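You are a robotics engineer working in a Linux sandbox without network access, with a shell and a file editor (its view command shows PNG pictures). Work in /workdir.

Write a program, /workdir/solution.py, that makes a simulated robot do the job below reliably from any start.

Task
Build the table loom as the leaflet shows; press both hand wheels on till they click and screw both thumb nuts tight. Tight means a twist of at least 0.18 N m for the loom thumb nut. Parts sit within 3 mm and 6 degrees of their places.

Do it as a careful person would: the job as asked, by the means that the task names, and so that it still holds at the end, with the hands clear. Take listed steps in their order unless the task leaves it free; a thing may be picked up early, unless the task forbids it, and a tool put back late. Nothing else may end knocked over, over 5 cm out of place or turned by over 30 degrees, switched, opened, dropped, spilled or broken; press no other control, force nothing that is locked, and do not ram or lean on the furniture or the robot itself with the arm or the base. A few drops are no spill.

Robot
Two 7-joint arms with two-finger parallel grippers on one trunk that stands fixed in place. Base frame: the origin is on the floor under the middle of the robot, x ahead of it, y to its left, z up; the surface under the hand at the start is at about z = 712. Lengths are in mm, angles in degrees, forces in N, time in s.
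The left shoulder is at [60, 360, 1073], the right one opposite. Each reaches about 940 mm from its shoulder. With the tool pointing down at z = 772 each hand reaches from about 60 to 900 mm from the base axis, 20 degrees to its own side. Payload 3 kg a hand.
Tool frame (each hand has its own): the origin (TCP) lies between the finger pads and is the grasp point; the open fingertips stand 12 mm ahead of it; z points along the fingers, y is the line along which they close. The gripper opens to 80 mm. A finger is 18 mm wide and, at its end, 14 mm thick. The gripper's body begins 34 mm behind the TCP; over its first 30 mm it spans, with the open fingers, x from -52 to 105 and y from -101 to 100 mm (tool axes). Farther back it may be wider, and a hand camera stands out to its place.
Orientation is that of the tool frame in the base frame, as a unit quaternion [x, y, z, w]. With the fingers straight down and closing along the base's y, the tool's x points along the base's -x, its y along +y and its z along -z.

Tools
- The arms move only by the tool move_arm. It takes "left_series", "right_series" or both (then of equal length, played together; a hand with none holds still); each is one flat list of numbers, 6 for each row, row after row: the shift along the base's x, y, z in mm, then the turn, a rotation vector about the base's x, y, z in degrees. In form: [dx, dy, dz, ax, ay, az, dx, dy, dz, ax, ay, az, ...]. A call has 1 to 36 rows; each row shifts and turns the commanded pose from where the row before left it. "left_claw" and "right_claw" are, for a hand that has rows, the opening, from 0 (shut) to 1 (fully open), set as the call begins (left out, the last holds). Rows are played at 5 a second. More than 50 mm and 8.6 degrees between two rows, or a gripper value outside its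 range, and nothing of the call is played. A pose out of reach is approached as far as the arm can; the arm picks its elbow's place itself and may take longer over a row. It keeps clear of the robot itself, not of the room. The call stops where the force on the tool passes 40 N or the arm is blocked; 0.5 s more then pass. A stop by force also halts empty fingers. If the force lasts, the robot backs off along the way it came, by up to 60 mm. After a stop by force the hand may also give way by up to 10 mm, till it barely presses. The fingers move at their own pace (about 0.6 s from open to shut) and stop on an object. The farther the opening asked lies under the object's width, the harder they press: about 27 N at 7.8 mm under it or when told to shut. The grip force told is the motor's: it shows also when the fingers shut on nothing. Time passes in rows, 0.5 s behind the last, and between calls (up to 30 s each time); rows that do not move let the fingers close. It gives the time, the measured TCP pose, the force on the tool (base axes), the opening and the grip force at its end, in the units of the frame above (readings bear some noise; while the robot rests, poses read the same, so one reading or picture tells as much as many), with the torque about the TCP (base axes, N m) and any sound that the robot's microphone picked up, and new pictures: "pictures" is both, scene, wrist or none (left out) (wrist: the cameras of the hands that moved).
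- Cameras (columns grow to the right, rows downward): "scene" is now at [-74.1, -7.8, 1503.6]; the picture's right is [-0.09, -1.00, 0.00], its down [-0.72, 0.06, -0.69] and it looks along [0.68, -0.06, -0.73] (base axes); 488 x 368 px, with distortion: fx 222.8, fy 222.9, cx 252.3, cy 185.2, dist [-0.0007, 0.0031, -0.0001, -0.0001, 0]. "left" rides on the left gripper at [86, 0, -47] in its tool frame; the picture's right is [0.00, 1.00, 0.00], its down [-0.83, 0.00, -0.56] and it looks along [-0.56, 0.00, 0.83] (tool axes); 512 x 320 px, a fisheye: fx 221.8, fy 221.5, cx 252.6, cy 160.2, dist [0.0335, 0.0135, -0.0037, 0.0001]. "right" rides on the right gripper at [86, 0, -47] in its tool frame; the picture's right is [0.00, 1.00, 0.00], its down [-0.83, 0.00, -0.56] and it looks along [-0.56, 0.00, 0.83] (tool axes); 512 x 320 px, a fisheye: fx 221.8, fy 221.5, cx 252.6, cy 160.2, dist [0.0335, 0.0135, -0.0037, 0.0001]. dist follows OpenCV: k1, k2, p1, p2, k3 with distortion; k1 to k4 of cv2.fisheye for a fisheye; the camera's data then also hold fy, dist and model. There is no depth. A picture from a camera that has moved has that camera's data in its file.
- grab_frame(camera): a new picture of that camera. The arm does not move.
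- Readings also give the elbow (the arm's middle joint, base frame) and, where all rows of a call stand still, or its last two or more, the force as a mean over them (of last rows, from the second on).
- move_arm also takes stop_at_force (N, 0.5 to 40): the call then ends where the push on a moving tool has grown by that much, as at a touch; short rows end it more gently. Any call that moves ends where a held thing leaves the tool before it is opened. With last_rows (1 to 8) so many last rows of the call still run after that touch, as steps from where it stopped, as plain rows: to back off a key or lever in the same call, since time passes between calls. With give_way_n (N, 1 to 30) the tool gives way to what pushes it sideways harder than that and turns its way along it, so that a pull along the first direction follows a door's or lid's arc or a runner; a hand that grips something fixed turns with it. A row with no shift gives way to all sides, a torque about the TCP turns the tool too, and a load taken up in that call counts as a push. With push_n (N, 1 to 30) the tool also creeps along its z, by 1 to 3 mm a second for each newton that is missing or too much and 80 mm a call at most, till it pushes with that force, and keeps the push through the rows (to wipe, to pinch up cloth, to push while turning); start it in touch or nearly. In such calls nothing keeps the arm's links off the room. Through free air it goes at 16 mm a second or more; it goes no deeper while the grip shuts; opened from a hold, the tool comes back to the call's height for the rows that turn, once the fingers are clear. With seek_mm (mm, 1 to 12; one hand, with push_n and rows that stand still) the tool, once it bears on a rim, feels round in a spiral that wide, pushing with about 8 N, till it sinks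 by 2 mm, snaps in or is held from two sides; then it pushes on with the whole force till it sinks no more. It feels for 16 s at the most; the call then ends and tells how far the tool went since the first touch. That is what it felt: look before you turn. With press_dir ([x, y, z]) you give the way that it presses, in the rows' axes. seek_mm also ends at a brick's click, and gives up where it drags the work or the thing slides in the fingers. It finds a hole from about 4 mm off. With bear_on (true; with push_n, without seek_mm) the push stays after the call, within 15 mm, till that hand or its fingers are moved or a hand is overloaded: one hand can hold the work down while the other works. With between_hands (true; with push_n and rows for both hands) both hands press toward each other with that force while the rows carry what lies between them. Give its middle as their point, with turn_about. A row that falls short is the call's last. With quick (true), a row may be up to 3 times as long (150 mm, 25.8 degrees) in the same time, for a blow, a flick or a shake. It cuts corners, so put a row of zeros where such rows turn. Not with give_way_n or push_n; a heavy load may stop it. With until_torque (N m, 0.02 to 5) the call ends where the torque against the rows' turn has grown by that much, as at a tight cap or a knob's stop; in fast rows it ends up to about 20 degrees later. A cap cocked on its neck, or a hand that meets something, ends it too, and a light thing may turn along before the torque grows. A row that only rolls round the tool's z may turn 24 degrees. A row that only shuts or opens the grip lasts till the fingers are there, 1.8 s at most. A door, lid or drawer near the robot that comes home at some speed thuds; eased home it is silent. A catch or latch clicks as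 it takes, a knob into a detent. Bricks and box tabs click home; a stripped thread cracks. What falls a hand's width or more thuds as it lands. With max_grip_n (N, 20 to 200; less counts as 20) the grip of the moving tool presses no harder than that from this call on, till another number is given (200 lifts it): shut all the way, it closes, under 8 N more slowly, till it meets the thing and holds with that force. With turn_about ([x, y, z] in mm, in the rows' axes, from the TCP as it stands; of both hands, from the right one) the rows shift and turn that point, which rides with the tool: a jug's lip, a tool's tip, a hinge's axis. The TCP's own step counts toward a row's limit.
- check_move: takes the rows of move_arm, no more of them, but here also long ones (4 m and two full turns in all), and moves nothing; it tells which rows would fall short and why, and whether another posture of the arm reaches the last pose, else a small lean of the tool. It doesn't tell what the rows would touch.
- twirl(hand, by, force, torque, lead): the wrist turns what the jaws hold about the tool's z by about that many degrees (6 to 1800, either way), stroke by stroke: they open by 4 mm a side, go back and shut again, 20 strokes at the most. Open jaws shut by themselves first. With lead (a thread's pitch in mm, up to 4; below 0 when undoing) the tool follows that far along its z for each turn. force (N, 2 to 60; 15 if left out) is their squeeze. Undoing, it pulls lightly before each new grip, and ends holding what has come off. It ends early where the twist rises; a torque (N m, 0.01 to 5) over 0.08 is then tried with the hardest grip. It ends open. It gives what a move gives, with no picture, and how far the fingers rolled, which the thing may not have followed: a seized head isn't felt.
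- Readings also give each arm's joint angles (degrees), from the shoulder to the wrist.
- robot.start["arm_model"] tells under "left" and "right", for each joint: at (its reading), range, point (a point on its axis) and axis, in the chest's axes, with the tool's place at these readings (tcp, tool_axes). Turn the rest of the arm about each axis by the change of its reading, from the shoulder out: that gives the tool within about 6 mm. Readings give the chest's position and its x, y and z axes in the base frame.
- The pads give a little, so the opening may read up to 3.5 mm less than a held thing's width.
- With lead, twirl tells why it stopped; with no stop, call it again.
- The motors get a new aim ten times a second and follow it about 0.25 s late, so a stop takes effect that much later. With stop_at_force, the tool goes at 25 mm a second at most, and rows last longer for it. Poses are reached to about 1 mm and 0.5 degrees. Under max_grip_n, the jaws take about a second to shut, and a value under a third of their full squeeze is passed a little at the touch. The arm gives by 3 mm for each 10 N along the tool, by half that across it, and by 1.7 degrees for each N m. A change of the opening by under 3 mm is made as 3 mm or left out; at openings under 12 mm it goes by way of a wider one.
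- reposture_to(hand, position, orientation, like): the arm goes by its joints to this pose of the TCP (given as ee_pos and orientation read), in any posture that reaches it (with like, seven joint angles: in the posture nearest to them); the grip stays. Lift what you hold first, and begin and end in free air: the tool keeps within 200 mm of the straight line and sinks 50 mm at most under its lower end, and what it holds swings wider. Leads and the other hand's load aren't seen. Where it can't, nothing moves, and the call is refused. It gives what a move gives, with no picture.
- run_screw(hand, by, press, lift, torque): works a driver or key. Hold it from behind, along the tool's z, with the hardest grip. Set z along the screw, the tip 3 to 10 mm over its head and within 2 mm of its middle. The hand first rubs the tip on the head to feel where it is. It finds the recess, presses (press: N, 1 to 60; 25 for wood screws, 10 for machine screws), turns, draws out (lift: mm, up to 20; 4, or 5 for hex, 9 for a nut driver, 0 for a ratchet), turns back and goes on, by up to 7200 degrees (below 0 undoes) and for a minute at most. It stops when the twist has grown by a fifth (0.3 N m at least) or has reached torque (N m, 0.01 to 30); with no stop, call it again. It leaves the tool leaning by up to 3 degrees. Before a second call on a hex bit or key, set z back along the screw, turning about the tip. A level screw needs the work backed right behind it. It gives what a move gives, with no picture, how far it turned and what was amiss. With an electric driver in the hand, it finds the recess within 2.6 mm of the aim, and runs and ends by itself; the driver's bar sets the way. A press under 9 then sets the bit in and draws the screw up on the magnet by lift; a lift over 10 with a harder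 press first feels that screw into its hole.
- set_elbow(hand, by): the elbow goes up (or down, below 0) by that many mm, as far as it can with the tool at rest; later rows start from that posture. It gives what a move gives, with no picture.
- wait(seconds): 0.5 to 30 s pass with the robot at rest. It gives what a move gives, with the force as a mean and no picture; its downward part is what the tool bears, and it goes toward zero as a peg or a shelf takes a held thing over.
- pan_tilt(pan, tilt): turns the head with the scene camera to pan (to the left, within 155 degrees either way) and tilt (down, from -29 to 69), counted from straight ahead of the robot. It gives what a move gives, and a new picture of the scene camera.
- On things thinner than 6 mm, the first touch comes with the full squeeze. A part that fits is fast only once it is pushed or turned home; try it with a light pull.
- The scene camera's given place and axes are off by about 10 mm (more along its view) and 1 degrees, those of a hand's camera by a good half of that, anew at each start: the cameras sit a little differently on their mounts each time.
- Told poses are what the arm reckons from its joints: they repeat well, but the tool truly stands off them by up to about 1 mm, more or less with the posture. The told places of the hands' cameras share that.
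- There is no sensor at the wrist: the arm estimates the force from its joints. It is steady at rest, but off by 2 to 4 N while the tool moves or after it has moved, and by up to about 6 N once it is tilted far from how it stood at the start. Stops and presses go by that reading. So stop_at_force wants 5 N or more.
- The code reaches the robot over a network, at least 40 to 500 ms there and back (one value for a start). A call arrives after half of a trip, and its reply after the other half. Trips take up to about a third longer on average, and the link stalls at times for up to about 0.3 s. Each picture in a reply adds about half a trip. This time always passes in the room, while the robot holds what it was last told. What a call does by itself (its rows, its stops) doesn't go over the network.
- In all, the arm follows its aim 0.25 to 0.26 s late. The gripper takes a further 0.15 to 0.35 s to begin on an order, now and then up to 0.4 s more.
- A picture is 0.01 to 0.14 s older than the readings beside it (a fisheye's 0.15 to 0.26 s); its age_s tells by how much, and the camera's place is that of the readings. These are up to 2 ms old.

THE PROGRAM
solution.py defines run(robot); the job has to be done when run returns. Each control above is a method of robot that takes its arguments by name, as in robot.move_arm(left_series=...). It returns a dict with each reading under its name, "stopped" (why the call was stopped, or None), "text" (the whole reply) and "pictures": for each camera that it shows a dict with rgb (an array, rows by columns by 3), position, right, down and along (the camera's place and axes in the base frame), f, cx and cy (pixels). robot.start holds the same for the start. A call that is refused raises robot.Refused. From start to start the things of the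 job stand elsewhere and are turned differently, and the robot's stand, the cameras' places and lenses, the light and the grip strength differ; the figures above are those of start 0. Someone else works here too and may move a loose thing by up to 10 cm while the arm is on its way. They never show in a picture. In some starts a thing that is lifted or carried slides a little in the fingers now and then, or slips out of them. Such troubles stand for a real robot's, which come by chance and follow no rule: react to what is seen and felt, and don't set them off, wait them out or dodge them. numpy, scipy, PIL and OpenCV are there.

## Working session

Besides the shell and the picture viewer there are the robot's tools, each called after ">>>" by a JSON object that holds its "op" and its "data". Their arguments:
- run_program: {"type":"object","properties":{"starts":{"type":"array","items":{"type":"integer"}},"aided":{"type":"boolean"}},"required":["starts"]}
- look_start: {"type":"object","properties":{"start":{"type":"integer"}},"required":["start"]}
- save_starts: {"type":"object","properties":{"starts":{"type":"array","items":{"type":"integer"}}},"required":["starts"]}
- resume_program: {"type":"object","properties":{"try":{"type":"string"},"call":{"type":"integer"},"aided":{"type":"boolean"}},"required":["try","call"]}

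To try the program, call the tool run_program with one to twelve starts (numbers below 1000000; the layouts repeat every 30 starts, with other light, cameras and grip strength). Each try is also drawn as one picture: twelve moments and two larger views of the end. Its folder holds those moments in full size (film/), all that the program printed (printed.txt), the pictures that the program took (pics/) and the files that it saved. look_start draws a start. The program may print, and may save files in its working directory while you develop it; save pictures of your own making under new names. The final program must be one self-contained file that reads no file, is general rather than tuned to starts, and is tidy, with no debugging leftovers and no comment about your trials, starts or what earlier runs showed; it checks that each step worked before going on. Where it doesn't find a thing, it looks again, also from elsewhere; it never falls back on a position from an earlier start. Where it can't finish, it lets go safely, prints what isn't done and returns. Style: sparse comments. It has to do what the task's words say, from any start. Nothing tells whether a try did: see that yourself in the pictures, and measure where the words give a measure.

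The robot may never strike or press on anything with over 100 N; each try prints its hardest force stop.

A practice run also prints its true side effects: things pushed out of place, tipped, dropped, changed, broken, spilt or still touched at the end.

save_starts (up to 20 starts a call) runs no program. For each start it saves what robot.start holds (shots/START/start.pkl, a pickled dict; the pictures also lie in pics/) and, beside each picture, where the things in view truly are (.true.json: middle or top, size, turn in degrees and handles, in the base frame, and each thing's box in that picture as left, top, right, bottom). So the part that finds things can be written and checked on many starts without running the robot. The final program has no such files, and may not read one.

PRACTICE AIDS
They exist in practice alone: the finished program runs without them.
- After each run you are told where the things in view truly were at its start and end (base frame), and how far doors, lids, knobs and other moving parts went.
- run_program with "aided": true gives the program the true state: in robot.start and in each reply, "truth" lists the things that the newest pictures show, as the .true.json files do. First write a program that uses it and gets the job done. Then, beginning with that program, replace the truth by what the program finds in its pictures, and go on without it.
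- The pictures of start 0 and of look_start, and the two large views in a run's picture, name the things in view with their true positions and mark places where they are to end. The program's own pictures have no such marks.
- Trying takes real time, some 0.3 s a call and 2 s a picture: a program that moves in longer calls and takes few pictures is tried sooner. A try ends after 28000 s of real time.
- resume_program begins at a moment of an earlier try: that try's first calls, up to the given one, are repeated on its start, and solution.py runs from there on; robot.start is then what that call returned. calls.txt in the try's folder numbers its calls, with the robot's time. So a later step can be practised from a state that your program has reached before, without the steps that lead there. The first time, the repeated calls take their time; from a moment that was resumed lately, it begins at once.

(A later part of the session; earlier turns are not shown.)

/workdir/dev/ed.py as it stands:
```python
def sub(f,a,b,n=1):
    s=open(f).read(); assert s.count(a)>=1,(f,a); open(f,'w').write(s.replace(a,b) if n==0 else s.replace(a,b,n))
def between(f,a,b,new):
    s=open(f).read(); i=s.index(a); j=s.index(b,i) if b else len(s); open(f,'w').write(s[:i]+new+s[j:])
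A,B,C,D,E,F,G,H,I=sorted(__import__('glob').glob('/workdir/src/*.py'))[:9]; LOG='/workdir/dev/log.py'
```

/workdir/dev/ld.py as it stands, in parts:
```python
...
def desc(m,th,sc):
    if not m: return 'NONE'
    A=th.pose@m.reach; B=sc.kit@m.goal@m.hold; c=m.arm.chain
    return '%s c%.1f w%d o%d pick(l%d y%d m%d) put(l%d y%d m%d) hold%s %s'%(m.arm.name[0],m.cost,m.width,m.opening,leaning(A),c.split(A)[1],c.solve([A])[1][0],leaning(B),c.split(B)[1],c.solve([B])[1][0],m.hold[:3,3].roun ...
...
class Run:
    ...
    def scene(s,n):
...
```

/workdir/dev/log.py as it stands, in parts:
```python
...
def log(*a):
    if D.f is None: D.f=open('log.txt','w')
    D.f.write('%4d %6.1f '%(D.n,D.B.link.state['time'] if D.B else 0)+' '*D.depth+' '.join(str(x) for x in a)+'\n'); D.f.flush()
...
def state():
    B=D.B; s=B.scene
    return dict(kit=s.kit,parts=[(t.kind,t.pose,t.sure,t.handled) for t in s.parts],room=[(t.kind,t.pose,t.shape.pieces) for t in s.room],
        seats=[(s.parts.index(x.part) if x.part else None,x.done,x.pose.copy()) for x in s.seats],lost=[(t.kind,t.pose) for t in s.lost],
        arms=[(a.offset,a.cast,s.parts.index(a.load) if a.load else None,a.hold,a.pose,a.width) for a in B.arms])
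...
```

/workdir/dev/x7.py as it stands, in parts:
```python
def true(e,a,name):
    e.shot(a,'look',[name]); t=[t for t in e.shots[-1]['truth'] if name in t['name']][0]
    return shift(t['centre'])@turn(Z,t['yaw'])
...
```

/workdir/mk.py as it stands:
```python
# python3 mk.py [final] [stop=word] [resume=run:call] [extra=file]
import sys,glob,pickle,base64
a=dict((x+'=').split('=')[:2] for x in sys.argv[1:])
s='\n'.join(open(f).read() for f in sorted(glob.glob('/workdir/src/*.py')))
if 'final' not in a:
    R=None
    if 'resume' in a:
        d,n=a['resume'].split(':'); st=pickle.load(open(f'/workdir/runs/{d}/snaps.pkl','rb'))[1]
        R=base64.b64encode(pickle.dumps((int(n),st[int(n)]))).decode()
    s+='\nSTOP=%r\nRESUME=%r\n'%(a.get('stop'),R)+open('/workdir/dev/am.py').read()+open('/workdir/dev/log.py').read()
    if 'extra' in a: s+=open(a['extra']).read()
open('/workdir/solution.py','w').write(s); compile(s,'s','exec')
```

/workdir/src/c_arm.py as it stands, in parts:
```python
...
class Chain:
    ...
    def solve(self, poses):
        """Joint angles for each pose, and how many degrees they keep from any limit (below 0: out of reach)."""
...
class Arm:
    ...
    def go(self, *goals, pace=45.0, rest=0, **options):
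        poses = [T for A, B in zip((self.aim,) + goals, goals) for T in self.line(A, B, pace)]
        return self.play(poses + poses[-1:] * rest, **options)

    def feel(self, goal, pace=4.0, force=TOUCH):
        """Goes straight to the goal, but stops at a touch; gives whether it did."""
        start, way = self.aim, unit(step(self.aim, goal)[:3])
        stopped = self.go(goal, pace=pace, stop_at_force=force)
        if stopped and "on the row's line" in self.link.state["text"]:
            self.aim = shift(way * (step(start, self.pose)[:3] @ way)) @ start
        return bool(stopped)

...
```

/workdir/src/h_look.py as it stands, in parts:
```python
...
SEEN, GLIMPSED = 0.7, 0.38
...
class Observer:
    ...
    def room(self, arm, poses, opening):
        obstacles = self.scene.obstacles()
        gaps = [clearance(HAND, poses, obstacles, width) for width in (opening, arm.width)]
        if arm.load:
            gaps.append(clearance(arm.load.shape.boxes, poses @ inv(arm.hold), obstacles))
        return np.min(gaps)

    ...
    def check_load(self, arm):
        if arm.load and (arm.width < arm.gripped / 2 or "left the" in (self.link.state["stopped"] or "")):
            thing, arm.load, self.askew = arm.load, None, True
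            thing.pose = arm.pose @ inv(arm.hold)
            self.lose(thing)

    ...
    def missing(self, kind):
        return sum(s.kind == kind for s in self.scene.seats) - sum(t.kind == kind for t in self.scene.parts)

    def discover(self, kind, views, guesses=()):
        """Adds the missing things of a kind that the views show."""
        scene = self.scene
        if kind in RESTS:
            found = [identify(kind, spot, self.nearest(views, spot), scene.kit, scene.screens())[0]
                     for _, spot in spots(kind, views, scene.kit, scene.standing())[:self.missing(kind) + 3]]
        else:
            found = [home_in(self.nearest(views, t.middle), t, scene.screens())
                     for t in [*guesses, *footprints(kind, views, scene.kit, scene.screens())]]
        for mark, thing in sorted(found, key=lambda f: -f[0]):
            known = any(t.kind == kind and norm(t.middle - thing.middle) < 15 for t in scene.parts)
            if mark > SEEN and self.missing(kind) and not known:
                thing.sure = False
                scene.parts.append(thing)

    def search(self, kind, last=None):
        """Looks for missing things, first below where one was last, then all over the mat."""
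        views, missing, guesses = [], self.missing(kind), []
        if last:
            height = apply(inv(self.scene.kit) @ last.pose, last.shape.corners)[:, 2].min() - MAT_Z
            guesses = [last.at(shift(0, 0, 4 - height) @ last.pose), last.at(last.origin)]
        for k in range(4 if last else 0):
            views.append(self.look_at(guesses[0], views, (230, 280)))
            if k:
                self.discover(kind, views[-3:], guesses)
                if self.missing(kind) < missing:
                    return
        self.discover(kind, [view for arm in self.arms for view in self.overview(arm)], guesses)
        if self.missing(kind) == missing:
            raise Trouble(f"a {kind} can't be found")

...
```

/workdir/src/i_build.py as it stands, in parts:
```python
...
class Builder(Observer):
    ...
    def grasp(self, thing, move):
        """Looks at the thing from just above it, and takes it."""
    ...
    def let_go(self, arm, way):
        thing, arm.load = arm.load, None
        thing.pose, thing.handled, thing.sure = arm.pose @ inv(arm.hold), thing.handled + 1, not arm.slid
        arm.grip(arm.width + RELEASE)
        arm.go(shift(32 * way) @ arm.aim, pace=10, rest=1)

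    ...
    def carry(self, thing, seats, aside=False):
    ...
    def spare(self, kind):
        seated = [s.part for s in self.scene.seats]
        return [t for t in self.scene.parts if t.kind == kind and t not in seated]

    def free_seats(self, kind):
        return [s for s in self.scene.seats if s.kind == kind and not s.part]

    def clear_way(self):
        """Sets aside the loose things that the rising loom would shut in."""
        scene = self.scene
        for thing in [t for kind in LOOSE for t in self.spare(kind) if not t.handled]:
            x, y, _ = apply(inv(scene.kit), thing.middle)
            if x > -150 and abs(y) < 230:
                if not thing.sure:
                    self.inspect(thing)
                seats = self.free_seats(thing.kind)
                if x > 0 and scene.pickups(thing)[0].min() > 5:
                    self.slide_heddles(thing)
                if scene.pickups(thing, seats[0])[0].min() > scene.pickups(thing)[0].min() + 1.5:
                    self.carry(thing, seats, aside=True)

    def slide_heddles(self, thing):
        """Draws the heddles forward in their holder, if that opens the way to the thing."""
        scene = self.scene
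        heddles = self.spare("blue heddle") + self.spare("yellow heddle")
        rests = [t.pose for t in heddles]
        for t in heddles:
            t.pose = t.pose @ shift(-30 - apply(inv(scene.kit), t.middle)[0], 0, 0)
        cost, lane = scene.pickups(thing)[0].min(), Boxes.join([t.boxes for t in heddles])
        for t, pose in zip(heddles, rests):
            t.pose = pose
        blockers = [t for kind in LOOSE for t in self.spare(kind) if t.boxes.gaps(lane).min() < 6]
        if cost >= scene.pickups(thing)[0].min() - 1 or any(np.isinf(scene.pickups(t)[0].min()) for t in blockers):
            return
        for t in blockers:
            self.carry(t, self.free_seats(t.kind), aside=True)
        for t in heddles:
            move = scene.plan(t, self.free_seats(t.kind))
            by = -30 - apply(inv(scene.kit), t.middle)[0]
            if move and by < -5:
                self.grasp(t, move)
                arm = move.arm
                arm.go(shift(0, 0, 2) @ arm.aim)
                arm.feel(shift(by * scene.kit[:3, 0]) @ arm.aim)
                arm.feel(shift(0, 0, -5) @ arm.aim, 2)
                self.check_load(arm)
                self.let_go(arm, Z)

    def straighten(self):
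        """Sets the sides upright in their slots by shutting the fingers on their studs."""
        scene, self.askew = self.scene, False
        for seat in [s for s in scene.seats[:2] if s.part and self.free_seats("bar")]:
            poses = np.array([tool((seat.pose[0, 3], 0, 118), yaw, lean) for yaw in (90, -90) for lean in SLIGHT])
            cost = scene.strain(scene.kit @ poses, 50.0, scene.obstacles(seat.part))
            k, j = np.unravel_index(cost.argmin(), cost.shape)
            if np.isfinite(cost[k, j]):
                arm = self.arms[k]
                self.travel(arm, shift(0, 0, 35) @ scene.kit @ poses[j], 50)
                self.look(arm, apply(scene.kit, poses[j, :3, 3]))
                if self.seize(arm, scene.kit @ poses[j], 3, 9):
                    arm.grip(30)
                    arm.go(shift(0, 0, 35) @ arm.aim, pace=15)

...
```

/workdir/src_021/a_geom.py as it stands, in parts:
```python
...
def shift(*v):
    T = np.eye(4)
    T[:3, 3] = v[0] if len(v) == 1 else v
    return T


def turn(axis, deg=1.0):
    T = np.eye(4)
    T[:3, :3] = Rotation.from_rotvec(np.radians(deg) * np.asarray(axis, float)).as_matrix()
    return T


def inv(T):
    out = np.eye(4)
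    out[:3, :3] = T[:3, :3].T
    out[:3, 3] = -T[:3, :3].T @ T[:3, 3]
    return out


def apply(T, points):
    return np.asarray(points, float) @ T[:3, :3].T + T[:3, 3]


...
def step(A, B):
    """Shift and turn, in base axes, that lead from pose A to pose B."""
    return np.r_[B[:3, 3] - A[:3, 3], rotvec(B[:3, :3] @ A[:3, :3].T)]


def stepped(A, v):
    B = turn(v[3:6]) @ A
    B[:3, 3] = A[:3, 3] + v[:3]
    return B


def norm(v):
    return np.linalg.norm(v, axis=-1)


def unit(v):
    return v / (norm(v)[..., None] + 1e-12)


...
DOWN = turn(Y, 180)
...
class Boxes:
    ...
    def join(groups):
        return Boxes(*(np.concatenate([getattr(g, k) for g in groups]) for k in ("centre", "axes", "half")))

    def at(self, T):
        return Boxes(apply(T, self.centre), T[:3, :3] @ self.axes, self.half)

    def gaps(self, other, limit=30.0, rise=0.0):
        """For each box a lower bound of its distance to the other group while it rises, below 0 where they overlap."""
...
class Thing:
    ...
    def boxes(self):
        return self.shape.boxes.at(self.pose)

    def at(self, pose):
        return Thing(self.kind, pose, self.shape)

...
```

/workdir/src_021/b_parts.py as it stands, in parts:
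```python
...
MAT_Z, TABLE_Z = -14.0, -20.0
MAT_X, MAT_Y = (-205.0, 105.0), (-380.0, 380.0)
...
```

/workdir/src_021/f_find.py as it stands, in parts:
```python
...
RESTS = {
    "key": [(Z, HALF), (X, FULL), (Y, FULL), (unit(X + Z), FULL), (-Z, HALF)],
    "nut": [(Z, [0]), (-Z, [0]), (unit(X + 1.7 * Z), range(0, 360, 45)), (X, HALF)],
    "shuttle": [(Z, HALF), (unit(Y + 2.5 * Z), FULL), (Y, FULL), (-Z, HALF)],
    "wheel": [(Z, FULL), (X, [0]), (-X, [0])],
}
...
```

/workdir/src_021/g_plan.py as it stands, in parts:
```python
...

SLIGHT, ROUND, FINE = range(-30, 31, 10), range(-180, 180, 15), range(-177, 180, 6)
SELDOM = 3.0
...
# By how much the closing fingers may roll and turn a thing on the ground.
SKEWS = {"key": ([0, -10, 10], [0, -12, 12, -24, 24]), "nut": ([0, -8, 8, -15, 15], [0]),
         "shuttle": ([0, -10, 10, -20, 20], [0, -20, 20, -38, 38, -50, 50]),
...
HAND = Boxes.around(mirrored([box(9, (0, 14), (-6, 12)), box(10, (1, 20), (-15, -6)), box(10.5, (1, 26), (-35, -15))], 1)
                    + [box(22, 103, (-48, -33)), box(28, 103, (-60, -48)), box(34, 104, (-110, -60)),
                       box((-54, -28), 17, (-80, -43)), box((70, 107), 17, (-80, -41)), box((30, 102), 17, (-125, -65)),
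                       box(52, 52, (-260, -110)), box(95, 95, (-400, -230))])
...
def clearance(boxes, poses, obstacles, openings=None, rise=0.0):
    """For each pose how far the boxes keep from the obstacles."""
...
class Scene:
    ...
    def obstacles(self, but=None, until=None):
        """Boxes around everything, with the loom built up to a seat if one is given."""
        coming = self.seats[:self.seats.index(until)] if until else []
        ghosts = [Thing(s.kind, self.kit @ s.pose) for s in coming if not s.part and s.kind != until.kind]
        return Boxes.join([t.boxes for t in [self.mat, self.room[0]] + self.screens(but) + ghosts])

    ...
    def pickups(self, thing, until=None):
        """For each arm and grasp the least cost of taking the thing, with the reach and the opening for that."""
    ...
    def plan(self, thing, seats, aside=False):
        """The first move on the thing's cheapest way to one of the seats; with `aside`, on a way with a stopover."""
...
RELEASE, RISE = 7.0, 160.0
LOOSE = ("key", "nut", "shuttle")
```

```bash
cd /workdir; export OMP_NUM_THREADS=1 OPENBLAS_NUM_THREADS=1; cat > tmp/k.py <<'EOF'
exec(open('/workdir/dev/ld.py').read())
R=Run('021_start30')
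sc=R.scene(107); th=[t for t in sc.parts if t.kind=='key' and apply(inv(sc.kit),t.middle)[0]>100][0]
for t in sc.parts:
    if t.kind=='yellow heddle': t.pose=sc.kit@shift(-58,167.5,MAT_Z)@turn(Z,3)
    if t.kind=='blue heddle': t.pose=sc.kit@shift(-58,225,MAT_Z)
ob=sc.obstacles(th); c=apply(th.pose,(0,0,4))
for roll in (0,):
  for name,k in (('L',0),('R',1)):
    print(name,roll,'lean:  ',' '.join('%7d'%l for l in range(25,56,5)))
    for yaw in list(range(150,221,10)):
        s=1 if abs(yaw)<90 else -1
        P=np.array([shift(c)@turn(Z,yaw)@turn(X,roll)@turn(Y,-s*l)@DOWN@shift(0,0,-8) for l in range(25,56,5)])
        g=clearance(HAND,P,ob,np.full(len(P),30.),RISE); q,m=sc.arms[k].chain.solve(P)
        print('yaw %4d    '%yaw,' '.join('%3d/%3d'%(a,b) for a,b in zip(g,m)),q[3].round())
print(np.sort(sc.pickups(th)[0].ravel())[:12])
print(desc(sc.plan(th,[s for s in sc.seats if s.kind=='key'],True),th,sc))
EOF
python3 tmp/k.py; grep -c "slide_heddles" runs/02[01]_*/log.txt | tr '\n' ' '; grep -l "grasp blue heddle" runs/02[01]_*/log.txt | tr '\n' ' '
```

```text
L 0 lean:        25      30      35      40      45      50      55
yaw  150     -12/ -1  -9/  6  -6/ 10  -4/ 11 -13/ 12 -35/ 12 -39/  9 [  19.   82.    8.   51.   -1.    8. -192.]
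yaw  160      -7/ -1   0/  6   0/ 10   1/ 11 -13/ 12 -20/ 12 -31/ 10 [  26.   82.   -4.   51.   -1.    7. -172.]
yaw  170      -9/ -1   0/  5   2/  9  -3/ 11  -6/ 12 -18/ 12 -32/  8 [  31.   83.  -14.   50.   -5.   10. -151.]
yaw  180      -8/ -1   1/  0   2/  7  -3/  9 -10/ 11 -16/ 11 -18/  7 [  34.   84.  -20.   47.  -11.   16. -133.]
yaw  190      -8/ -1   1/ -1   2/  0  -3/  6 -10/  8 -16/  9 -22/  8 [  34.   87.  -22.   40.  -16.   26. -119.]
yaw  200      -8/ -1   0/ -1   2/ -1  -3/ -1 -10/ -1 -16/  1 -22/  3 [  35.   94.  -29.   27.   -9.   39. -111.]
yaw  210      -7/ -1  -1/ -1   0/ -1  -3/ -1  -9/ -1 -16/ -1 -21/ -1 [  37.   96.  -37.   27.   -2.   47. -104.]
yaw  220     -16/ -1 -13/ -1 -10/ -1  -8/ -1  -7/ -1 -11/ -1 -17/ -1 [ 38.  96. -40.  27.  -0.  54. -95.]
R 0 lean:        25      30      35      40      45      50      55
yaw  150     -12/ -1  -9/ -1  -6/ -1  -4/ -1 -13/ -1 -35/ -1 -39/ -1 [  38.   96.  -39.   27.   -1.   48. -102.]
yaw  160      -7/ -1   0/ -1   0/ -1   1/ -1 -13/ -1 -20/ -1 -31/ -1 [  37.   96.  -36.   27.   -2.   41. -112.]
yaw  170      -9/ -1   0/ -1   2/ -1  -3/ -1  -6/ -1 -18/ -1 -32/  0 [  35.   95.  -30.   27.   -4.   33. -122.]
yaw  180      -8/ -1   1/ -1   2/ -1  -3/ -1 -10/  4 -16/  6 -18/  5 [  32.   94.  -19.   27.  -11.   27. -133.]
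yaw  190      -8/ -1   1/ -1   2/ -1  -3/  5 -10/  7 -16/  7 -22/  4 [  31.   89.  -14.   37.   -8.   17. -148.]
yaw  200      -8/ -1   0/ -1   2/  2  -3/  6 -10/  7 -16/  7 -22/  4 [  27.   88.   -5.   40.   -3.   13. -169.]
yaw  210      -7/ -1  -1/ -1   0/  2  -3/  6  -9/  7 -16/  7 -21/  4 [  23.   88.    5.   40.    2.   13. -190.]
yaw  220     -16/ -1 -13/ -1 -10/ -1  -8/  5  -7/  5 -11/  3 -17/  0 [  15.   90.   23.   37.  -10.   17. -203.]
[5.67 6.12 6.65 6.78 7.7  7.74 8.47 8.64  inf  inf  inf  inf]
r c15.6 w18 o38 pick(l33 y202 m2) put(l33 y59 m44) hold[ 5.  0. -3.] ('stage', [-140.0, -310.0, -1.0], 90)
runs/020_start0/log.txt:2 runs/020_start1/log.txt:0 runs/020_start10/log.txt:0 runs/020_start12/log.txt:0 runs/020_start14/log.txt:0 runs/020_start17/log.txt:0 runs/020_start3/log.txt:1 runs/020_start4/log.txt:0 runs/021_start30/log.txt:24 runs/021_start31/log.txt:0 runs/021_start32/log.txt:1 runs/021_start33/log.txt:1 runs/021_start39/log.txt:1 runs/021_start40/log.txt:0 runs/021_start41/log.txt:1 runs/021_start46/log.txt:10 runs/020_start12/log.txt runs/020_start14/log.txt runs/020_start17/log.txt runs/020_start4/log.txt runs/021_start30/log.txt runs/021_start32/log.txt runs/021_start33/log.txt runs/021_start39/log.txt 
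```

```bash
cd /workdir; python3 - <<'EOF'
import json,glob
for n in (0,2,4,5,7,9):
    for f in glob.glob(f'shots/{n}/**/*scene*.true.json',recursive=True)[:1]:
        T=json.load(open(f)); T=T if isinstance(T,list) else T.get('things',T)
        print(n,[{k:v for k,v in t.items() if k!='box'} for t in T if 'leaf' in t['name']])
EOF
W=150 ./L 021_start46 0 900 "track\|gauge\|^ *[0-9]* *[0-9.]* *\. \|identify\|wound" | grep -n "slide_h" | head -3; for s in 32 39 41 46; do grep -c "grasp .* heddle" runs/021_start$s/log.txt; done
```

```text
0 []
2 []
4 []
5 []
7 []
9 []
131:455 slide_heddles wheel[-101.0 -98.0 -3.5]
138:463 slide_heddles wheel[-99.2 -98.4 -3.0]
145:469 slide_heddles wheel[-100.7 -98.4 -2.9]
2
2
0
0
```

```bash
cd /workdir; python3 - <<'EOF'
exec(open('dev/ed.py').read())
sub(G,"range(-177, 180, 6)","range(-178, 180, 4)")
sub(G,"[0, -12, 12, -24, 24]","[0, -12, 12, -18, 18, -24, 24]")
between(I,"    def slide_heddles","    def straighten",'''    def slide_heddles(self, thing):
        """Draws the heddles forward into the next holder, if that opens the way to the thing."""
        scene = self.scene
        goals = {t: shift(-58, y, MAT_Z) @ turn(Z, yaw)
                 for kind, y, yaw in (("blue heddle", 225, 0), ("yellow heddle", 167.5, 3)) for t in self.spare(kind)}
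        rests = [t.pose for t in goals]
        for t, goal in goals.items():
            t.pose = scene.kit @ goal
        cost, lanes = scene.pickups(thing)[0].min(), [t.boxes for t in goals]
        for t, pose in zip(goals, rests):
            t.pose = pose
        blockers = [t for kind in LOOSE for t in self.spare(kind) if any(t.boxes.gaps(lane).min() < 6 for lane in lanes)]
        if cost >= scene.pickups(thing)[0].min() - 1 or any(np.isinf(scene.pickups(t)[0].min()) for t in blockers):
            return
        for t in blockers:
            self.carry(t, self.free_seats(t.kind), aside=True)
        for t, goal in goals.items():
            move = scene.plan(t, self.free_seats(t.kind))
            if move and norm(step(t.pose, scene.kit @ goal)) > 8:
                self.grasp(t, move)
                arm = move.arm
                arm.go(shift(0, 0, 2) @ arm.aim)
                arm.feel(shift(0, 0, 2) @ scene.kit @ goal @ arm.hold)
                arm.feel(shift(0, 0, -5) @ arm.aim, 2)
                self.check_load(arm)
                self.let_go(arm, Z)

''')
sub(C,'''        start, way = self.aim, unit(step(self.aim, goal)[:3])
        stopped = self.go(goal, pace=pace, stop_at_force=force)
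        if stopped and "on the row's line" in self.link.state["text"]:
            self.aim = shift(way * (step(start, self.pose)[:3] @ way)) @ start
''','''        start, way = self.aim, step(self.aim, goal)
        stopped = self.go(goal, pace=pace, stop_at_force=force)
        if stopped and "on the row's line" in self.link.state["text"]:
            self.aim = stepped(start, way * (step(start, self.pose)[:3] @ way[:3]) / (way[:3] @ way[:3] + 1e-9))
''')
EOF
sed -n 45,66p src/a_geom.py
export OMP_NUM_THREADS=1 OPENBLAS_NUM_THREADS=1; cat > tmp/k.py <<'EOF'
exec(open('/workdir/dev/ld.py').read())
R=Run('021_start30'); rng=np.random.default_rng(1)
for it in range(8):
    sc=R.scene(107); th=[t for t in sc.parts if t.kind=='key' and apply(inv(sc.kit),t.middle)[0]>100][0]
    for t in sc.parts:
        if t.kind=='yellow heddle': t.pose=sc.kit@shift(-58,167.5,MAT_Z)@turn(Z,3)
        if t.kind=='blue heddle': t.pose=sc.kit@shift(-58,225,MAT_Z)
    th.pose=stepped(th.pose,rng.normal(size=6)*(.7,.7,.5,0,0,1.5)); sc.room[1].pose=shift(rng.normal()*1.2,0,0)@sc.room[1].pose
    t0=time.time(); c=sc.pickups(th)[0]; print(np.isfinite(c).sum(1),c.min(1),round(time.time()-t0,1))
t0=time.time();print(desc(sc.plan(th,[s for s in sc.seats if s.kind=='key'],True),th,sc),time.time()-t0)
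EOF
python3 tmp/k.py
```

```text
def rotvec(R):
    return np.degrees(Rotation.from_matrix(R[:3, :3]).as_rotvec())


def step(A, B):
    """Shift and turn, in base axes, that lead from pose A to pose B."""
    return np.r_[B[:3, 3] - A[:3, 3], rotvec(B[:3, :3] @ A[:3, :3].T)]


def stepped(A, v):
    B = turn(v[3:6]) @ A
    B[:3, 3] = A[:3, 3] + v[:3]
    return B


def norm(v):
    return np.linalg.norm(v, axis=-1)


def unit(v):
    return v / (norm(v)[..., None] + 1e-12)

[9 1] [5.83 8.06] 2.3
[9 1] [5.77 7.65] 2.2
[9 2] [5.68 7.05] 2.3
[12  3] [5.66 7.44] 2.3
[14  4] [5.51 6.3 ] 2.4
[7 1] [5.95 8.12] 2.4
[10  2] [5.75 6.71] 2.5
[7 0] [6.14  inf] 2.4
l c26.1 w18 o38 pick(l36 y-180 m7) put(l35 y-240 m16) hold[ 7.  0. -0.] ('stage', [-155.0, -130.0, -1.0], 90) 4.962581634521484
```

```bash
cd /workdir; python3 - <<'EOF'
exec(open('dev/ed.py').read())
sub(I,"for t in self.spare(kind) if not t.handled]:","for t in self.spare(kind) if not t.handled and t.setbacks < 4]:")
sub(H,"if mark > SEEN and self.missing(kind) and not known:","if mark > (SEEN if kind in RESTS else 0.9) and self.missing(kind) and not known:")
sub(H,'''            height = apply(inv(self.scene.kit) @ last.pose, last.shape.corners)[:, 2].min() - MAT_Z
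            guesses = [last.at(shift(0, 0, 4 - height) @ last.pose), last.at(last.origin)]
''','''            corners = apply(inv(self.scene.kit) @ last.pose, last.shape.corners)
            foot = np.r_[corners[:, :2].mean(0), corners[:, 2].min() - 4]
            fall = np.clip(foot, (MAT_X[0], MAT_Y[0], MAT_Z), (MAT_X[1] + 40, MAT_Y[1], MAT_Z)) - foot
            guesses = [last.at(shift(self.scene.kit[:3, :3] @ fall) @ last.pose), last.at(last.origin)]
''')
EOF
python3 mk.py
```

```text
(no output)
```

>>> {"op": "run_program", "data": {"starts": [60,31,46], "aided": true}}

```text
start 60: the program ran to its end; ended at 1724 s after 1146 calls; force stops 0; side effects: none; picture: runs/023_start60/film.png
truly, at the start (base frame, mm): loom side middle [665.0, 235.0, 784.0], turned 0.0 degrees; loom side middle [665.0, 175.0, 784.0], turned 0.0 degrees; loom beam middle [727.0, -284.0, 731.0], turned -90.0 degrees; loom rod middle [735.0, -404.0, 726.0], turned -90.0 degrees; blue heddle middle [740.0, 115.0, 757.0], turned -90.0 degrees; loom beam middle [727.0, -344.0, 731.0], turned -90.0 degrees; loom rod middle [735.0, -454.0, 726.0], turned -90.0 degrees; yellow heddle middle [740.0, 60.0, 757.0], turned -90.0 degrees; bearing key middle [640.0, 97.0, 731.0], turned 103.0 degrees; bearing key middle [533.0, 31.0, 731.0], turned -11.0 degrees; bearing key middle [599.0, -38.0, 731.0], turned 65.0 degrees; bearing key middle [852.0, 13.0, 725.0], turned 146.0 degrees; loom top bar middle [543.0, -80.0, 731.0], turned 0.0 degrees; loom shuttle middle [499.0, -250.0, 724.0], turned -40.0 degrees; loom hand wheel middle [580.0, -284.0, 738.0], turned -90.0 degrees; loom thumb nut middle [630.0, -456.0, 724.0], turned 71.0 degrees
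truly, at the end (base frame, mm): loom side middle [656.0, -109.0, 788.0], turned -90.0 degrees; loom side middle [776.0, -110.0, 788.0], turned 90.0 degrees; loom beam middle [709.0, -10.0, 762.0], turned -90.0 degrees; loom rod middle [716.0, -48.0, 774.0], turned 90.0 degrees; blue heddle middle [716.0, -94.0, 791.0], turned -90.0 degrees; loom beam middle [708.0, -210.0, 762.0], turned -90.0 degrees; loom rod middle [715.0, -172.0, 774.0], turned -90.0 degrees; yellow heddle middle [716.0, -126.0, 791.0], turned -90.0 degrees; bearing key middle [776.0, -210.0, 783.0], turned -90.0 degrees; bearing key middle [656.0, -210.0, 783.0], turned 90.0 degrees; bearing key middle [657.0, -10.0, 783.0], turned 90.0 degrees; bearing key middle [776.0, -11.0, 783.0], turned -90.0 degrees; loom top bar middle [715.0, -109.0, 839.0], turned 90.0 degrees; loom shuttle middle [716.0, -109.0, 847.0], turned 90.0 degrees; loom hand wheel middle [635.0, -10.0, 762.0], turned -90.0 degrees; loom thumb nut middle [656.0, -109.0, 850.0], turned -117.0 degrees
Setback: the side does not go in.
The loom is built.

start 31: the program ran to its end; ended at 1438 s after 950 calls; force stops 0; side effects: none; picture: runs/023_start31/film.png
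truly, at the start (base frame, mm): loom side middle [665.0, 235.0, 784.0], turned 0.0 degrees; loom side middle [665.0, 175.0, 784.0], turned 0.0 degrees; loom beam middle [727.0, -285.0, 731.0], turned -90.0 degrees; loom rod middle [735.0, -405.0, 726.0], turned -90.0 degrees; blue heddle middle [740.0, 115.0, 757.0], turned -90.0 degrees; loom beam middle [727.0, -345.0, 731.0], turned -90.0 degrees; loom rod middle [735.0, -455.0, 726.0], turned -90.0 degrees; yellow heddle middle [740.0, 60.0, 757.0], turned -90.0 degrees; bearing key middle [614.0, 306.0, 721.0], turned 4.0 degrees; bearing key middle [632.0, 206.0, 731.0], turned 1.0 degrees; bearing key middle [578.0, 67.0, 731.0], turned 150.0 degrees; bearing key middle [604.0, -132.0, 731.0], turned -47.0 degrees; loom top bar middle [543.0, -80.0, 731.0], turned 0.0 degrees; loom shuttle middle [511.0, 103.0, 726.0], turned -11.0 degrees; loom hand wheel middle [580.0, -284.0, 738.0], turned -90.0 degrees; loom thumb nut middle [544.0, -424.0, 724.0], turned 41.0 degrees
truly, at the end (base frame, mm): loom side middle [657.0, -110.0, 788.0], turned -90.0 degrees; loom side middle [777.0, -110.0, 788.0], turned 90.0 degrees; loom beam middle [710.0, -10.0, 762.0], turned -90.0 degrees; loom rod middle [718.0, -48.0, 774.0], turned 90.0 degrees; blue heddle middle [718.0, -94.0, 791.0], turned -90.0 degrees; loom beam middle [710.0, -210.0, 762.0], turned -90.0 degrees; loom rod middle [717.0, -172.0, 774.0], turned -90.0 degrees; yellow heddle middle [718.0, -126.0, 791.0], turned -90.0 degrees; bearing key middle [657.0, -210.0, 783.0], turned -90.0 degrees; bearing key middle [657.0, -10.0, 783.0], turned 90.0 degrees; bearing key middle [776.0, -210.0, 783.0], turned -90.0 degrees; bearing key middle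 [776.0, -10.0, 783.0], turned 90.0 degrees; loom top bar middle [716.0, -110.0, 839.0], turned 90.0 degrees; loom shuttle middle [717.0, -111.0, 847.0], turned 90.0 degrees; loom hand wheel middle [637.0, -10.0, 762.0], turned -90.0 degrees; loom thumb nut middle [657.0, -110.0, 850.0], turned -148.0 degrees
The loom is built.

start 46: the program ran to its end; ended at 1627 s after 941 calls; force stops 0; side effects: none; picture: runs/023_start46/film.png
truly, at the start (base frame, mm): loom side middle [665.0, 235.0, 784.0], turned 0.0 degrees; loom side middle [665.0, 175.0, 784.0], turned 0.0 degrees; loom beam middle [727.0, -285.0, 731.0], turned -90.0 degrees; loom rod middle [735.0, -405.0, 726.0], turned -90.0 degrees; blue heddle middle [740.0, 115.0, 757.0], turned -90.0 degrees; loom beam middle [727.0, -345.0, 731.0], turned -90.0 degrees; loom rod middle [735.0, -455.0, 726.0], turned -90.0 degrees; yellow heddle middle [740.0, 60.0, 757.0], turned -90.0 degrees; bearing key middle [568.0, 102.0, 731.0], turned -117.0 degrees; bearing key middle [853.0, -77.0, 721.0], turned 98.0 degrees; bearing key middle [500.0, 42.0, 725.0], turned -143.0 degrees; bearing key middle [645.0, 281.0, 725.0], turned 130.0 degrees; loom top bar middle [543.0, -80.0, 731.0], turned 0.0 degrees; loom shuttle middle [521.0, -375.0, 726.0], turned -162.0 degrees; loom hand wheel middle [580.0, -284.0, 738.0], turned -90.0 degrees; loom thumb nut middle [603.0, -489.0, 724.0], turned -96.0 degrees
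truly, at the end (base frame, mm): loom side middle [658.0, -110.0, 789.0], turned -90.0 degrees; loom side middle [777.0, -110.0, 789.0], turned 90.0 degrees; loom beam middle [710.0, -10.0, 762.0], turned -90.0 degrees; loom rod middle [717.0, -48.0, 774.0], turned 90.0 degrees; blue heddle middle [718.0, -94.0, 792.0], turned -90.0 degrees; loom beam middle [710.0, -210.0, 762.0], turned -90.0 degrees; loom rod middle [717.0, -172.0, 774.0], turned -90.0 degrees; yellow heddle middle [718.0, -126.0, 792.0], turned -90.0 degrees; bearing key middle [658.0, -209.0, 783.0], turned -90.0 degrees; bearing key middle [776.0, -10.0, 783.0], turned 90.0 degrees; bearing key middle [776.0, -210.0, 783.0], turned -90.0 degrees; bearing key middle [658.0, -10.0, 783.0], turned 90.0 degrees; loom top bar middle [717.0, -110.0, 839.0], turned 91.0 degrees; loom shuttle middle [718.0, -110.0, 847.0], turned 88.0 degrees; loom hand wheel middle [637.0, -10.0, 762.0], turned -90.0 degrees; loom thumb nut middle [658.0, -110.0, 850.0], turned 88.0 degrees
truly, parts that move: middle desk unit top drawer slides from 0 (shut) to 313 (open) mm: 0 at the start, 0 to 0 on the way, 0 at the end
The loom is built.
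```

```bash
cd /workdir; cat > S <<'EOF'
#!/bin/bash
# S run-prefix : notable events
for d in /workdir/runs/$1*; do echo "== $(basename $d) $(tail -1 $d/log.txt | tr -s ' ')"; grep -E '!!|SLID|jiggle|search|straighten|reposture|left the|Traceback' $d/log.txt | sed 's/^ *\([0-9]*\) *[0-9.]* */\1 /; s/-0\.0\b/0/g; s/\([ []\)0\.0\b/\10/g; s/move_arm //' | cut -c1-${W:-150} | head -${N:-12}; done
EOF
chmod +x S; ./S 023
```

```text
== 023_start31  950 1438.1 END cpu 68
615 lower -> False miss[1.1 0.7 4.1 -0.3 0.1 -0.2] !!
620 lower -> False miss[1.1 0.9 4.3 0.1 0.1 0.3] !!
== 023_start46  941 1627.3 END cpu 79
80 jiggle left
102 jiggle right
348 shows_seated -> False !!
715 lower -> False miss[0.2 1.2 4.5 0.1 0 0.2] !!
== 023_start60 1146 1723.8 END cpu 135
147 gauge side v147 marks 0.70 0.69 0.97 [9.8 1.6 -1.1 -0.6 -0.2 0.7] MOVED SLID TRUE err[-0.9 0.3 0.8] yaw 89.7/90 tilt 0.9/1
147 !! TROUBLE the side does not go in
151 gauge side v151 marks 1.74 1.74 1.71 [0.8 -0.5 -0.3 0 0.2 -0.2] MOVED SLID TRUE err[-0.2 1.0 1.6] yaw 0.1/0 tilt 0.5/1
153 gauge side v153 marks 1.76 1.76 1.75 [-0.2 0 0 0 -0.1 0] MOVED SLID TRUE err[-0.8 0.7 1.4] yaw 0.1/0 tilt 0.5/1
483 lower -> False miss[-3.1 -0.1 79.6 0 3.0 0.2] !!
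490 lower -> False miss[-0.4 0.2 80.1 0 0.6 0.1] !!
497 lower -> False miss[0.2 0 80.1 -0.2 0.7 0.2] !!
506 straighten
```

```bash
cd /workdir; W=170 K=zzz ./L 023_start60 134 156; echo; W=170 K=zzz ./L 023_start60 466 525 | cut -c1-150; 
```

```text
137 kit [714.4 -108.9 732.3] yaw 0.00 by [-0.1 -0.3 0]
137 track side (v137) mark 1.01 [-2.2 0.5 -0.1 -0.2 -0.4 0] TRUE err[10.1 1.1 1.7] yaw 179.9/0 tilt 0.4/0
139 . r [662.1 175.3 821.9] F [-0.5 0.2 1.0] w 28.5 
141 . r [661.7 175.1 846.7] F [-0.2 0.3 -2.8] w 12.2 
141 put right [60.0 0 0] [0 0 17.0]
145 kit [714.0 -109.0 733.2] yaw -0.05 by [-0.4 -0.1 0.9]
145 gauge side v145 marks 0.73 0.68 0.73 [1.0 -0.9 -0.4 0.7 0.7 -0.5]   TRUE err[0.4 10.2 1.0] yaw 90.1/90 tilt 1.1/1
147 kit [714.2 -109.4 733.3] yaw -0.02 by [0.2 -0.4 0.1]
147 gauge side v147 marks 0.70 0.69 0.97 [9.8 1.6 -1.1 -0.6 -0.2 0.7] MOVED SLID TRUE err[-0.9 0.3 0.8] yaw 89.7/90 tilt 0.9/1
147 !! TROUBLE the side does not go in
147 set_down right [-51.9 285.4 -4.1]
147 put right [-51.9 285.4 -4.1] [0 0 25.0] exact=False
151 kit [714.2 -109.5 732.8] yaw -0.02 by [0 -0.2 -0.5]
151 gauge side v151 marks 1.74 1.74 1.71 [0.8 -0.5 -0.3 0 0.2 -0.2] MOVED SLID TRUE err[-0.2 1.0 1.6] yaw 0.1/0 tilt 0.5/1
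153 kit [714.2 -109.5 733.0] yaw -0.04 by [0 0.1 0.2]
153 gauge side v153 marks 1.76 1.76 1.75 [-0.2 0 0 0 -0.1 0] MOVED SLID TRUE err[-0.8 0.7 1.4] yaw 0.1/0 tilt 0.5/1
154 . r [673.8 175.5 822.4] F [0.8 0.7 -0.8] w 12.2 touch
154 lower -> True miss[1.1 -0.3 0.1 0 0 0.3]
156 ===== far side
156 carry side[-52.2 285.5 52.4] (far side)
156 inspect side[-52.2 285.5 52.4]

468 kit [715.4 -109.6 733.3] yaw 0.03 by [-1.9 -1.5 0.4]
468 track blue heddle (v468) mark 1.98 [0.3 0.7 -0.2 0 -0.4 0.2] TRUE err[1.6 0.4 4.2] yaw 0.5/90 tilt 0.9/0
470 . r [670.9 115.0 798.1] F [0.3 1.7 0.4] w 25.5 
472 . r [670.5 114.9 822.4] F [0.9 1.0 -1.0] w 9.1 
472 put right [0 16.0 20.0] [0 0 88.0]
472 wound right False [13.0, 69.0, 44.0, 61.0, -45.0, 65.0, -125.0] [38.0, 59.0, 0, 63.0, 0, 57.0, -143.0]
476 kit [716.2 -108.9 733.0] yaw -0.08 by [0.8 0.7 -0.2]
476 gauge blue heddle v476 marks 1.85 1.92 1.97 [0 -0.1 0.6 0.1 0.2 -0.1]   TRUE err[1.9 0.4 3.2] yaw 0.4/90 tilt 0.6/0
478 kit [716.2 -109.1 732.7] yaw -0.13 by [0 -0.2 -0.3]
478 gauge blue heddle v478 marks 1.87 1.92 1.95 [0 -0.1 0.2 0.1 0 0]   TRUE err[1.7 0 2.6] yaw 179.8/90 tilt 0.2/1
479 . r [717.8 -92.8 909.4] F [0.5 -0.2 1.2] w 9.1 touch
480 kit [716.6 -108.9 733.0] yaw -0.18 by [0.4 0.2 0.2]
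480 gauge blue heddle v480 marks 1.86 1.90 1.93 [-1.2 -0.1 -0.2 0 -1.1 -0.1]   TRUE err[2.4 0.3 3.4] yaw 0.1/90 tilt 1.3/2
481 . r [718.1 -92.6 908.0] F [-1.4 0.6 0.1] w 9.1 touch
482 kit [716.6 -109.2 732.9] yaw -0.17 by [0 -0.3 -0.1]
482 gauge blue heddle v482 marks 1.84 1.89 1.94 [-2.6 0.7 -0.4 -0.1 -1.8 0]   TRUE err[0.1 0 3.4] yaw 0.1/90 tilt 3.5/3
483 . r [717.9 -92.6 908.3] F [0 0.5 0.3] w 9.1 touch
483 lower -> False miss[-3.1 -0.1 79.6 0 3.0 0.2] !!
484 . r [717.5 -92.8 917.8] F [0.4 0.4 -0.2] w 9.1 
486 kit [716.7 -108.8 733.2] yaw -0.08 by [0.1 0.3 0.3]
486 gauge blue heddle v486 marks 1.89 1.90 1.95 [1.5 -0.8 0.4 0.2 1.1 0]   TRUE err[1.2 0.1 2.9] yaw 179.7/90 tilt 1.5/1
488 . r [717.7 -92.6 909.8] F [0.1 0.2 1.0] w 9.1 touch
489 kit [716.9 -109.1 733.0] yaw -0.16 by [0.2 -0.2 -0.2]
489 gauge blue heddle v489 marks 1.85 1.90 1.96 [-0.4 0.3 -0.2 0 -0.5 -0.1]   TRUE err[1.8 0 3.0] yaw 179.9/90 tilt 0.7/1
490 . r [717.6 -92.3 909.5] F [-0.5 1.0 1.1] w 9.1 touch
490 lower -> False miss[-0.4 0.2 80.1 0 0.6 0.1] !!
491 . r [717.8 -92.7 918.1] F [0.6 -0.2 0.4] w 9.1 
493 kit [716.4 -108.9 733.0] yaw -0.09 by [-0.4 0.2 0]
493 gauge blue heddle v493 marks 1.80 1.71 1.88 [-0.8 -0.4 0 -0.1 -0.3 0]   TRUE err[1.6 0.3 3.5] yaw 180.0/90 tilt 0.4/2
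495 . r [716.0 -92.2 909.9] F [0.1 -0.4 1.7] w 9.1 touch
496 kit [716.3 -108.9 733.0] yaw -0.14 by [-0.1 0 0]
496 gauge blue heddle v496 marks 1.80 1.78 1.89 [-0.4 0.5 -0.1 -0.1 -0.5 0]   TRUE err[2.0 0.4 3.3] yaw 0/90 tilt 0.5/1
497 . r [716.6 -92.3 909.3] F [0.5 -0.1 0.9] w 9.1 touch
497 lower -> False miss[0.2 0 80.1 -0.2 0.7 0.2] !!
498 . r [715.8 -93.4 917.3] F [2.2 0.4 -0.9] w 9.1 
500 kit [716.5 -109.2 732.9] yaw -0.09 by [0.2 -0.4 -0.1]
500 gauge blue heddle v500 marks 1.80 1.74 1.87 [-1.0 -0.1 -0.2 0 -0.8 0.1]   TRUE err[0.7 0.6 3.5] yaw 179.5/90 tilt 0.7/1
502 . r [719.7 -93.2 831.6] F [0.7 0.3 1.7] w 9.1 touch
503 . r [719.7 -92.9 831.5] F [1.2 0.2 1.2] w 9.1 touch
503 lower -> True miss[1.1 0.4 2.6 0.1 -0.3 0]
506 kit [716.1 -109.0 732.9] yaw -0.12 by [-0.4 0.2 -0.1]
506 track blue heddle (v506) mark 2.26 [0.1 0.3 -0.1 0.2 -0.1 0.2] TRUE err[-0.8 0.3 1.3] yaw 0.1/90 tilt 0.3/0
506 track blue heddle (v506) mark 2.25 [0.2 0.5 0 0.5 -0.3 0.2] TRUE err[-0.7 0.5 1.4] yaw 0.1/90 tilt 0.6/0
506 shows_seated -> True
506 ===== yellow heddle
506 straighten
506 wound right False [-13.0, 52.0, 45.0, 88.0, -45.0, 54.0, -134.0] [23.0, 41.0, -1.0, 91.0, -1.0, 45.0, -157.0]
510 kit [716.2 -108.9 733.3] yaw -0.08 by [0.1 0.1 0.4]
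511 . r [656.4 -108.5 851.5] F [-0.1 0.4 -0.2] w 50.2 
516 kit [716.1 -108.8 733.2] yaw -0.07 by [-0.1 0.1 -0.1]
517 . r [776.3 -108.8 851.3] F [0.8 -0.2 1.3] w 49.8 
520 carry yellow heddle[-57.0 168.3 26.5] (yellow heddle)
520 plan -> r c1.4 w9 o25 pick(l0 y182 m25) put(l0 y179 m32) hold[0 0 76.0] yellow heddle
520 grasp yellow heddle[-57.0 168.3 26.5] move
523 kit [715.7 -110.0 732.9] yaw 0.05 by [-0.4 -1.3 -0.3]
523 track yellow heddle (v523) mark 2.12 [-0.8 0 -0.1 0.4 -0.4 -0.4] TRUE err[-0.3 0.1 2.4] yaw 2.6/93 tilt 0.4/0
525 . r [657.9 58.7 796.2] F [0.7 0 0.8] w 25.8 
```

```bash
cd /workdir; W=150 K=zzz ./L 023_start46 62 106;  echo; W=150 K=zzz ./L 023_start31 598 628
```

```text
62 . r [545.2 -209.6 739.1] F [1.7 -2.4 -2.2] w 25.2 touch
62 lower -> True miss[0 1.1 1.4 0 0.4 0.1]
64 carry side[-50.8 344.6 51.1] (near side)
64 plan -> l c1.4 w12 o28 pick(l0 y0 m42) put(l0 y-90 m20) hold[0 0 95.0] near side
64 grasp side[-50.8 344.6 51.1] move
67 kit [715.6 -109.8 733.0] yaw 0.02 by [-0.8 0.5 0.3]
67 track side (v67) mark 1.43 [1.0 0.5 0.2 -0.1 0.2 -0.1] TRUE err[0.7 0.3 1.0] yaw 179.9/0 tilt 0.2/0
69 . l [665.4 235.1 823.8] F [-0.1 2.6 1.1] w 27.6 
71 . l [665.2 235.1 849.2] F [2.4 0.6 -1.1] w 12.0 
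71 put left [-60.0 0 0] [0 0 17.0]
75 kit [715.3 -110.4 733.2] yaw 0.06 by [-0.3 -0.6 0.2]
75 gauge side v75 marks 0.92 0.92 0.93 [2.1 0.1 -0.1 0.2 0.9 0]   TRUE err[-0.5 0.1 -0.2] yaw 89.7/90 tilt 1.1/0
77 kit [715.1 -110.2 733.1] yaw 0.04 by [-0.1 0.2 -0.1]
77 gauge side v77 marks 0.96 0.97 0.97 [-0.1 0 0 -0.1 -0.2 0]   TRUE err[0.1 0 0.6] yaw 90.2/90 tilt 0.1/1
78 . l [655.6 -109.8 835.2] F [1.7 1.8 0.7] w 12.0 touch
79 kit [715.0 -110.3 733.0] yaw 0.03 by [-0.2 -0.1 -0.1]
79 gauge side v79 marks 0.94 0.94 0.95 [-0.8 -0.7 -0.3 0.2 -0.6 -0.1]   TRUE err[0.3 0.1 0.8] yaw 90.2/90 tilt 0.6/1
80 . l [655.8 -109.7 834.8] F [-1.9 2.3 0.7] w 12.0 touch
80 jiggle left
82 . l [655.5 -111.1 827.8] F [1.1 2.4 0.6] w 12.0 touch
82 lower -> True miss[-0.5 -0.1 -0.3 0.2 0.4 0]
85 kit [715.1 -111.1 733.0] yaw 0.09 by [0.1 -0.8 0]
85 track side (v85) mark 0.96 [0.1 1.0 -0.1 0 0 -0.1] TRUE err[0.3 0.7 1.5] yaw 90.0/90 tilt 0.1/0
85 track side (v85) mark 0.96 [0 1.1 0 -0.1 0 -0.2] TRUE err[0.2 0.8 1.6] yaw 89.9/90 tilt 0.1/0
85 shows_seated -> True
85 ===== far side
85 carry side[-51.1 284.7 52.0] (far side)
85 plan -> r c1.0 w12 o28 pick(l9 y0 m15) put(l10 y90 m23) hold[0 0 92.0] far side
85 grasp side[-51.1 284.7 52.0] move
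89 kit [714.8 -110.3 732.6] yaw 0.01 by [-0.3 0.8 -0.5]
89 track side (v89) mark 1.29 [1.4 0.3 0.1 0 0.4 -0.2] TRUE err[0.1 -0.4 1.2] yaw 179.9/0 tilt 0.4/0
91 . r [664.8 175.8 820.2] F [0.5 -2.5 -1.2] w 28.4 
93 . r [665.1 175.7 845.8] F [-3.0 -1.4 -1.3] w 12.0 
93 put right [60.0 0 0] [0 0 17.0]
97 kit [715.5 -109.8 733.8] yaw -0.06 by [0.7 0.6 1.2]
97 gauge side v97 marks 0.96 0.96 0.96 [0.1 -0.3 -0.5 -0.1 0.3 -0.1]   TRUE err[0.7 0.4 1.4] yaw 90.2/90 tilt 0.2/0
99 kit [715.7 -110.0 733.8] yaw 0.04 by [0.2 -0.3 0]
99 gauge side v99 marks 1.01 1.01 1.01 [0.2 -0.1 0.1 0 -0.1 0]   TRUE err[0.2 0.5 1.3] yaw 90.2/90 tilt 0.2/0
100 . r [775.2 -110.6 832.2] F [-0.9 -2.3 -0.4] w 12.0 touch
101 kit [715.6 -110.0 734.2] yaw 0.02 by [-0.1 0.1 0.4]
101 gauge side v101 marks 0.99 0.98 0.99 [0.1 -0.1 0 0 0.4 0]   TRUE err[0.8 0.1 1.4] yaw 90.1/90 tilt 0.3/0
102 . r [775.5 -111.1 831.9] F [1.9 -5.4 -0.6] w 12.0 touch
102 jiggle right
104 . r [775.3 -109.6 824.7] F [1.0 -1.9 -1.3] w 12.0 touch
104 lower -> True miss[0 0.8 -0.4 -0.4 0.1 0.1]

600 kit [715.9 -110.1 733.6] yaw 0.01 by [-1.8 -0.2 0.1]
600 track nut (v600) mark 1.69 [0.2 -0.1 -0.2 0.3 0.4 -0.1] TRUE err[0.9 -0.3 2.0] yaw 1.5/41 tilt 0.5/0
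602 kit [717.2 -110.7 733.8] yaw -0.16 by [1.3 -0.6 0.2]
602 track nut (v600,v602) mark 1.62 [0.1 -0.1 -0.1 0 0.2 -0.1] TRUE err[1.1 -0.3 2.3] yaw 1.4/41 tilt 0.2/0
602 identify (v600,v602) nut[-171.2 -314.1 -7.3] mark 1.61 rival 1.19 up [0 0 1.0]
602 inspect -> nut[-171.2 -314.1 -7.3] up[0 0 1.0]TRUE err[1.1 -0.3 2.3] yaw 0.1/41 tilt 0/0
602 plan -> r c1.3 w24 o40 pick(l0 y0 m38) put(l0 y179 m39) hold[0 0 10.0] near nut
602 grasp nut[-171.2 -314.1 -7.3] move
604 kit [716.7 -110.1 733.9] yaw -0.04 by [-0.5 0.6 0.1]
604 track nut (v604) mark 1.72 [0.1 0 0 0 0.3 0] TRUE err[1.4 -0.1 2.4] yaw 0.2/41 tilt 0.3/0
606 . r [545.5 -423.9 736.6] F [0.1 0 -1.0] w 39.5 
608 . r [544.9 -423.6 761.7] F [-0.2 -0.2 -1.8] w 24.9 
608 put right [-60.0 0 124.5] [0 0 11.0]
611 kit [717.8 -110.3 733.9] yaw 0.00 by [1.1 -0.2 0]
611 gauge nut v611 marks 1.61 1.62 1.63 [0.9 0.3 0.6 0 0.6 0]   TRUE err[-0.4 0.1 1.3] yaw 179.9/41 tilt 0.6/0
613 kit [717.7 -110.2 734.0] yaw 0.06 by [-0.1 0.1 0.1]
613 gauge nut v613 marks 1.57 1.58 1.58 [-0.1 -0.1 0 0 0 0]   TRUE err[-0.5 0.3 1.4] yaw 179.9/41 tilt 0.3/1
614 . r [657.9 -109.2 873.3] F [0.9 0.1 -0.7] w 24.9 touch
615 . r [658.0 -109.3 873.1] F [0.9 0.7 -1.3] w 24.9 touch
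615 lower -> False miss[1.1 0.7 4.1 -0.3 0.1 -0.2] !!
616 . r [657.6 -108.8 880.2] F [0.6 0.5 -1.5] w 24.9 
617 kit [718.1 -110.2 734.0] yaw 0.09 by [0.4 0 0.1]
617 gauge nut v617 marks 1.55 1.55 1.56 [-0.1 0.1 -0.1 0 -0.3 0]   TRUE err[0.2 -0.1 0.7] yaw 179.9/41 tilt 0.4/1
619 . r [657.6 -109.0 873.4] F [-1.9 -0.4 -0.5] w 24.9 touch
620 . r [658.5 -109.1 873.3] F [-1.2 -0.3 -1.0] w 24.9 touch
620 lower -> False miss[1.1 0.9 4.3 0.1 0.1 0.3] !!
621 . r [657.3 -109.5 879.4] F [0.4 -1.1 -1.5] w 24.9 
622 kit [717.9 -110.2 734.1] yaw 0.06 by [-0.2 -0.1 0]
622 gauge nut v622 marks 1.59 1.60 1.60 [-0.1 0 -0.1 0 -0.2 0]   TRUE err[-0.2 0.2 1.0] yaw 0.3/41 tilt 0.2/1
624 . r [656.3 -109.2 872.9] F [0.3 -0.9 -2.0] w 24.9 touch
625 . r [656.1 -110.0 868.2] F [1.0 0.3 -0.8] w 24.9 touch
625 lower -> True miss[0.6 0 -0.7 0.1 -0.2 -0.3]
628 kit [717.4 -110.2 734.1] yaw -0.05 by [-0.5 0 0]
628 track nut (v628) mark 1.66 [0 0.1 -0.1 0.2 -1.0 0] TRUE err[0.3 -0.1 2.4] yaw 180.0/41 tilt 1.0/0
628 track nut (v628) mark 1.67 [-0.4 0.1 -0.5 0.2 -1.4 0.3] TRUE err[-0.1 0 2.0] yaw 0.3/41 tilt 1.5/0
628 shows_seated -> True
628 ===== near nut
628 tighten near nut
```

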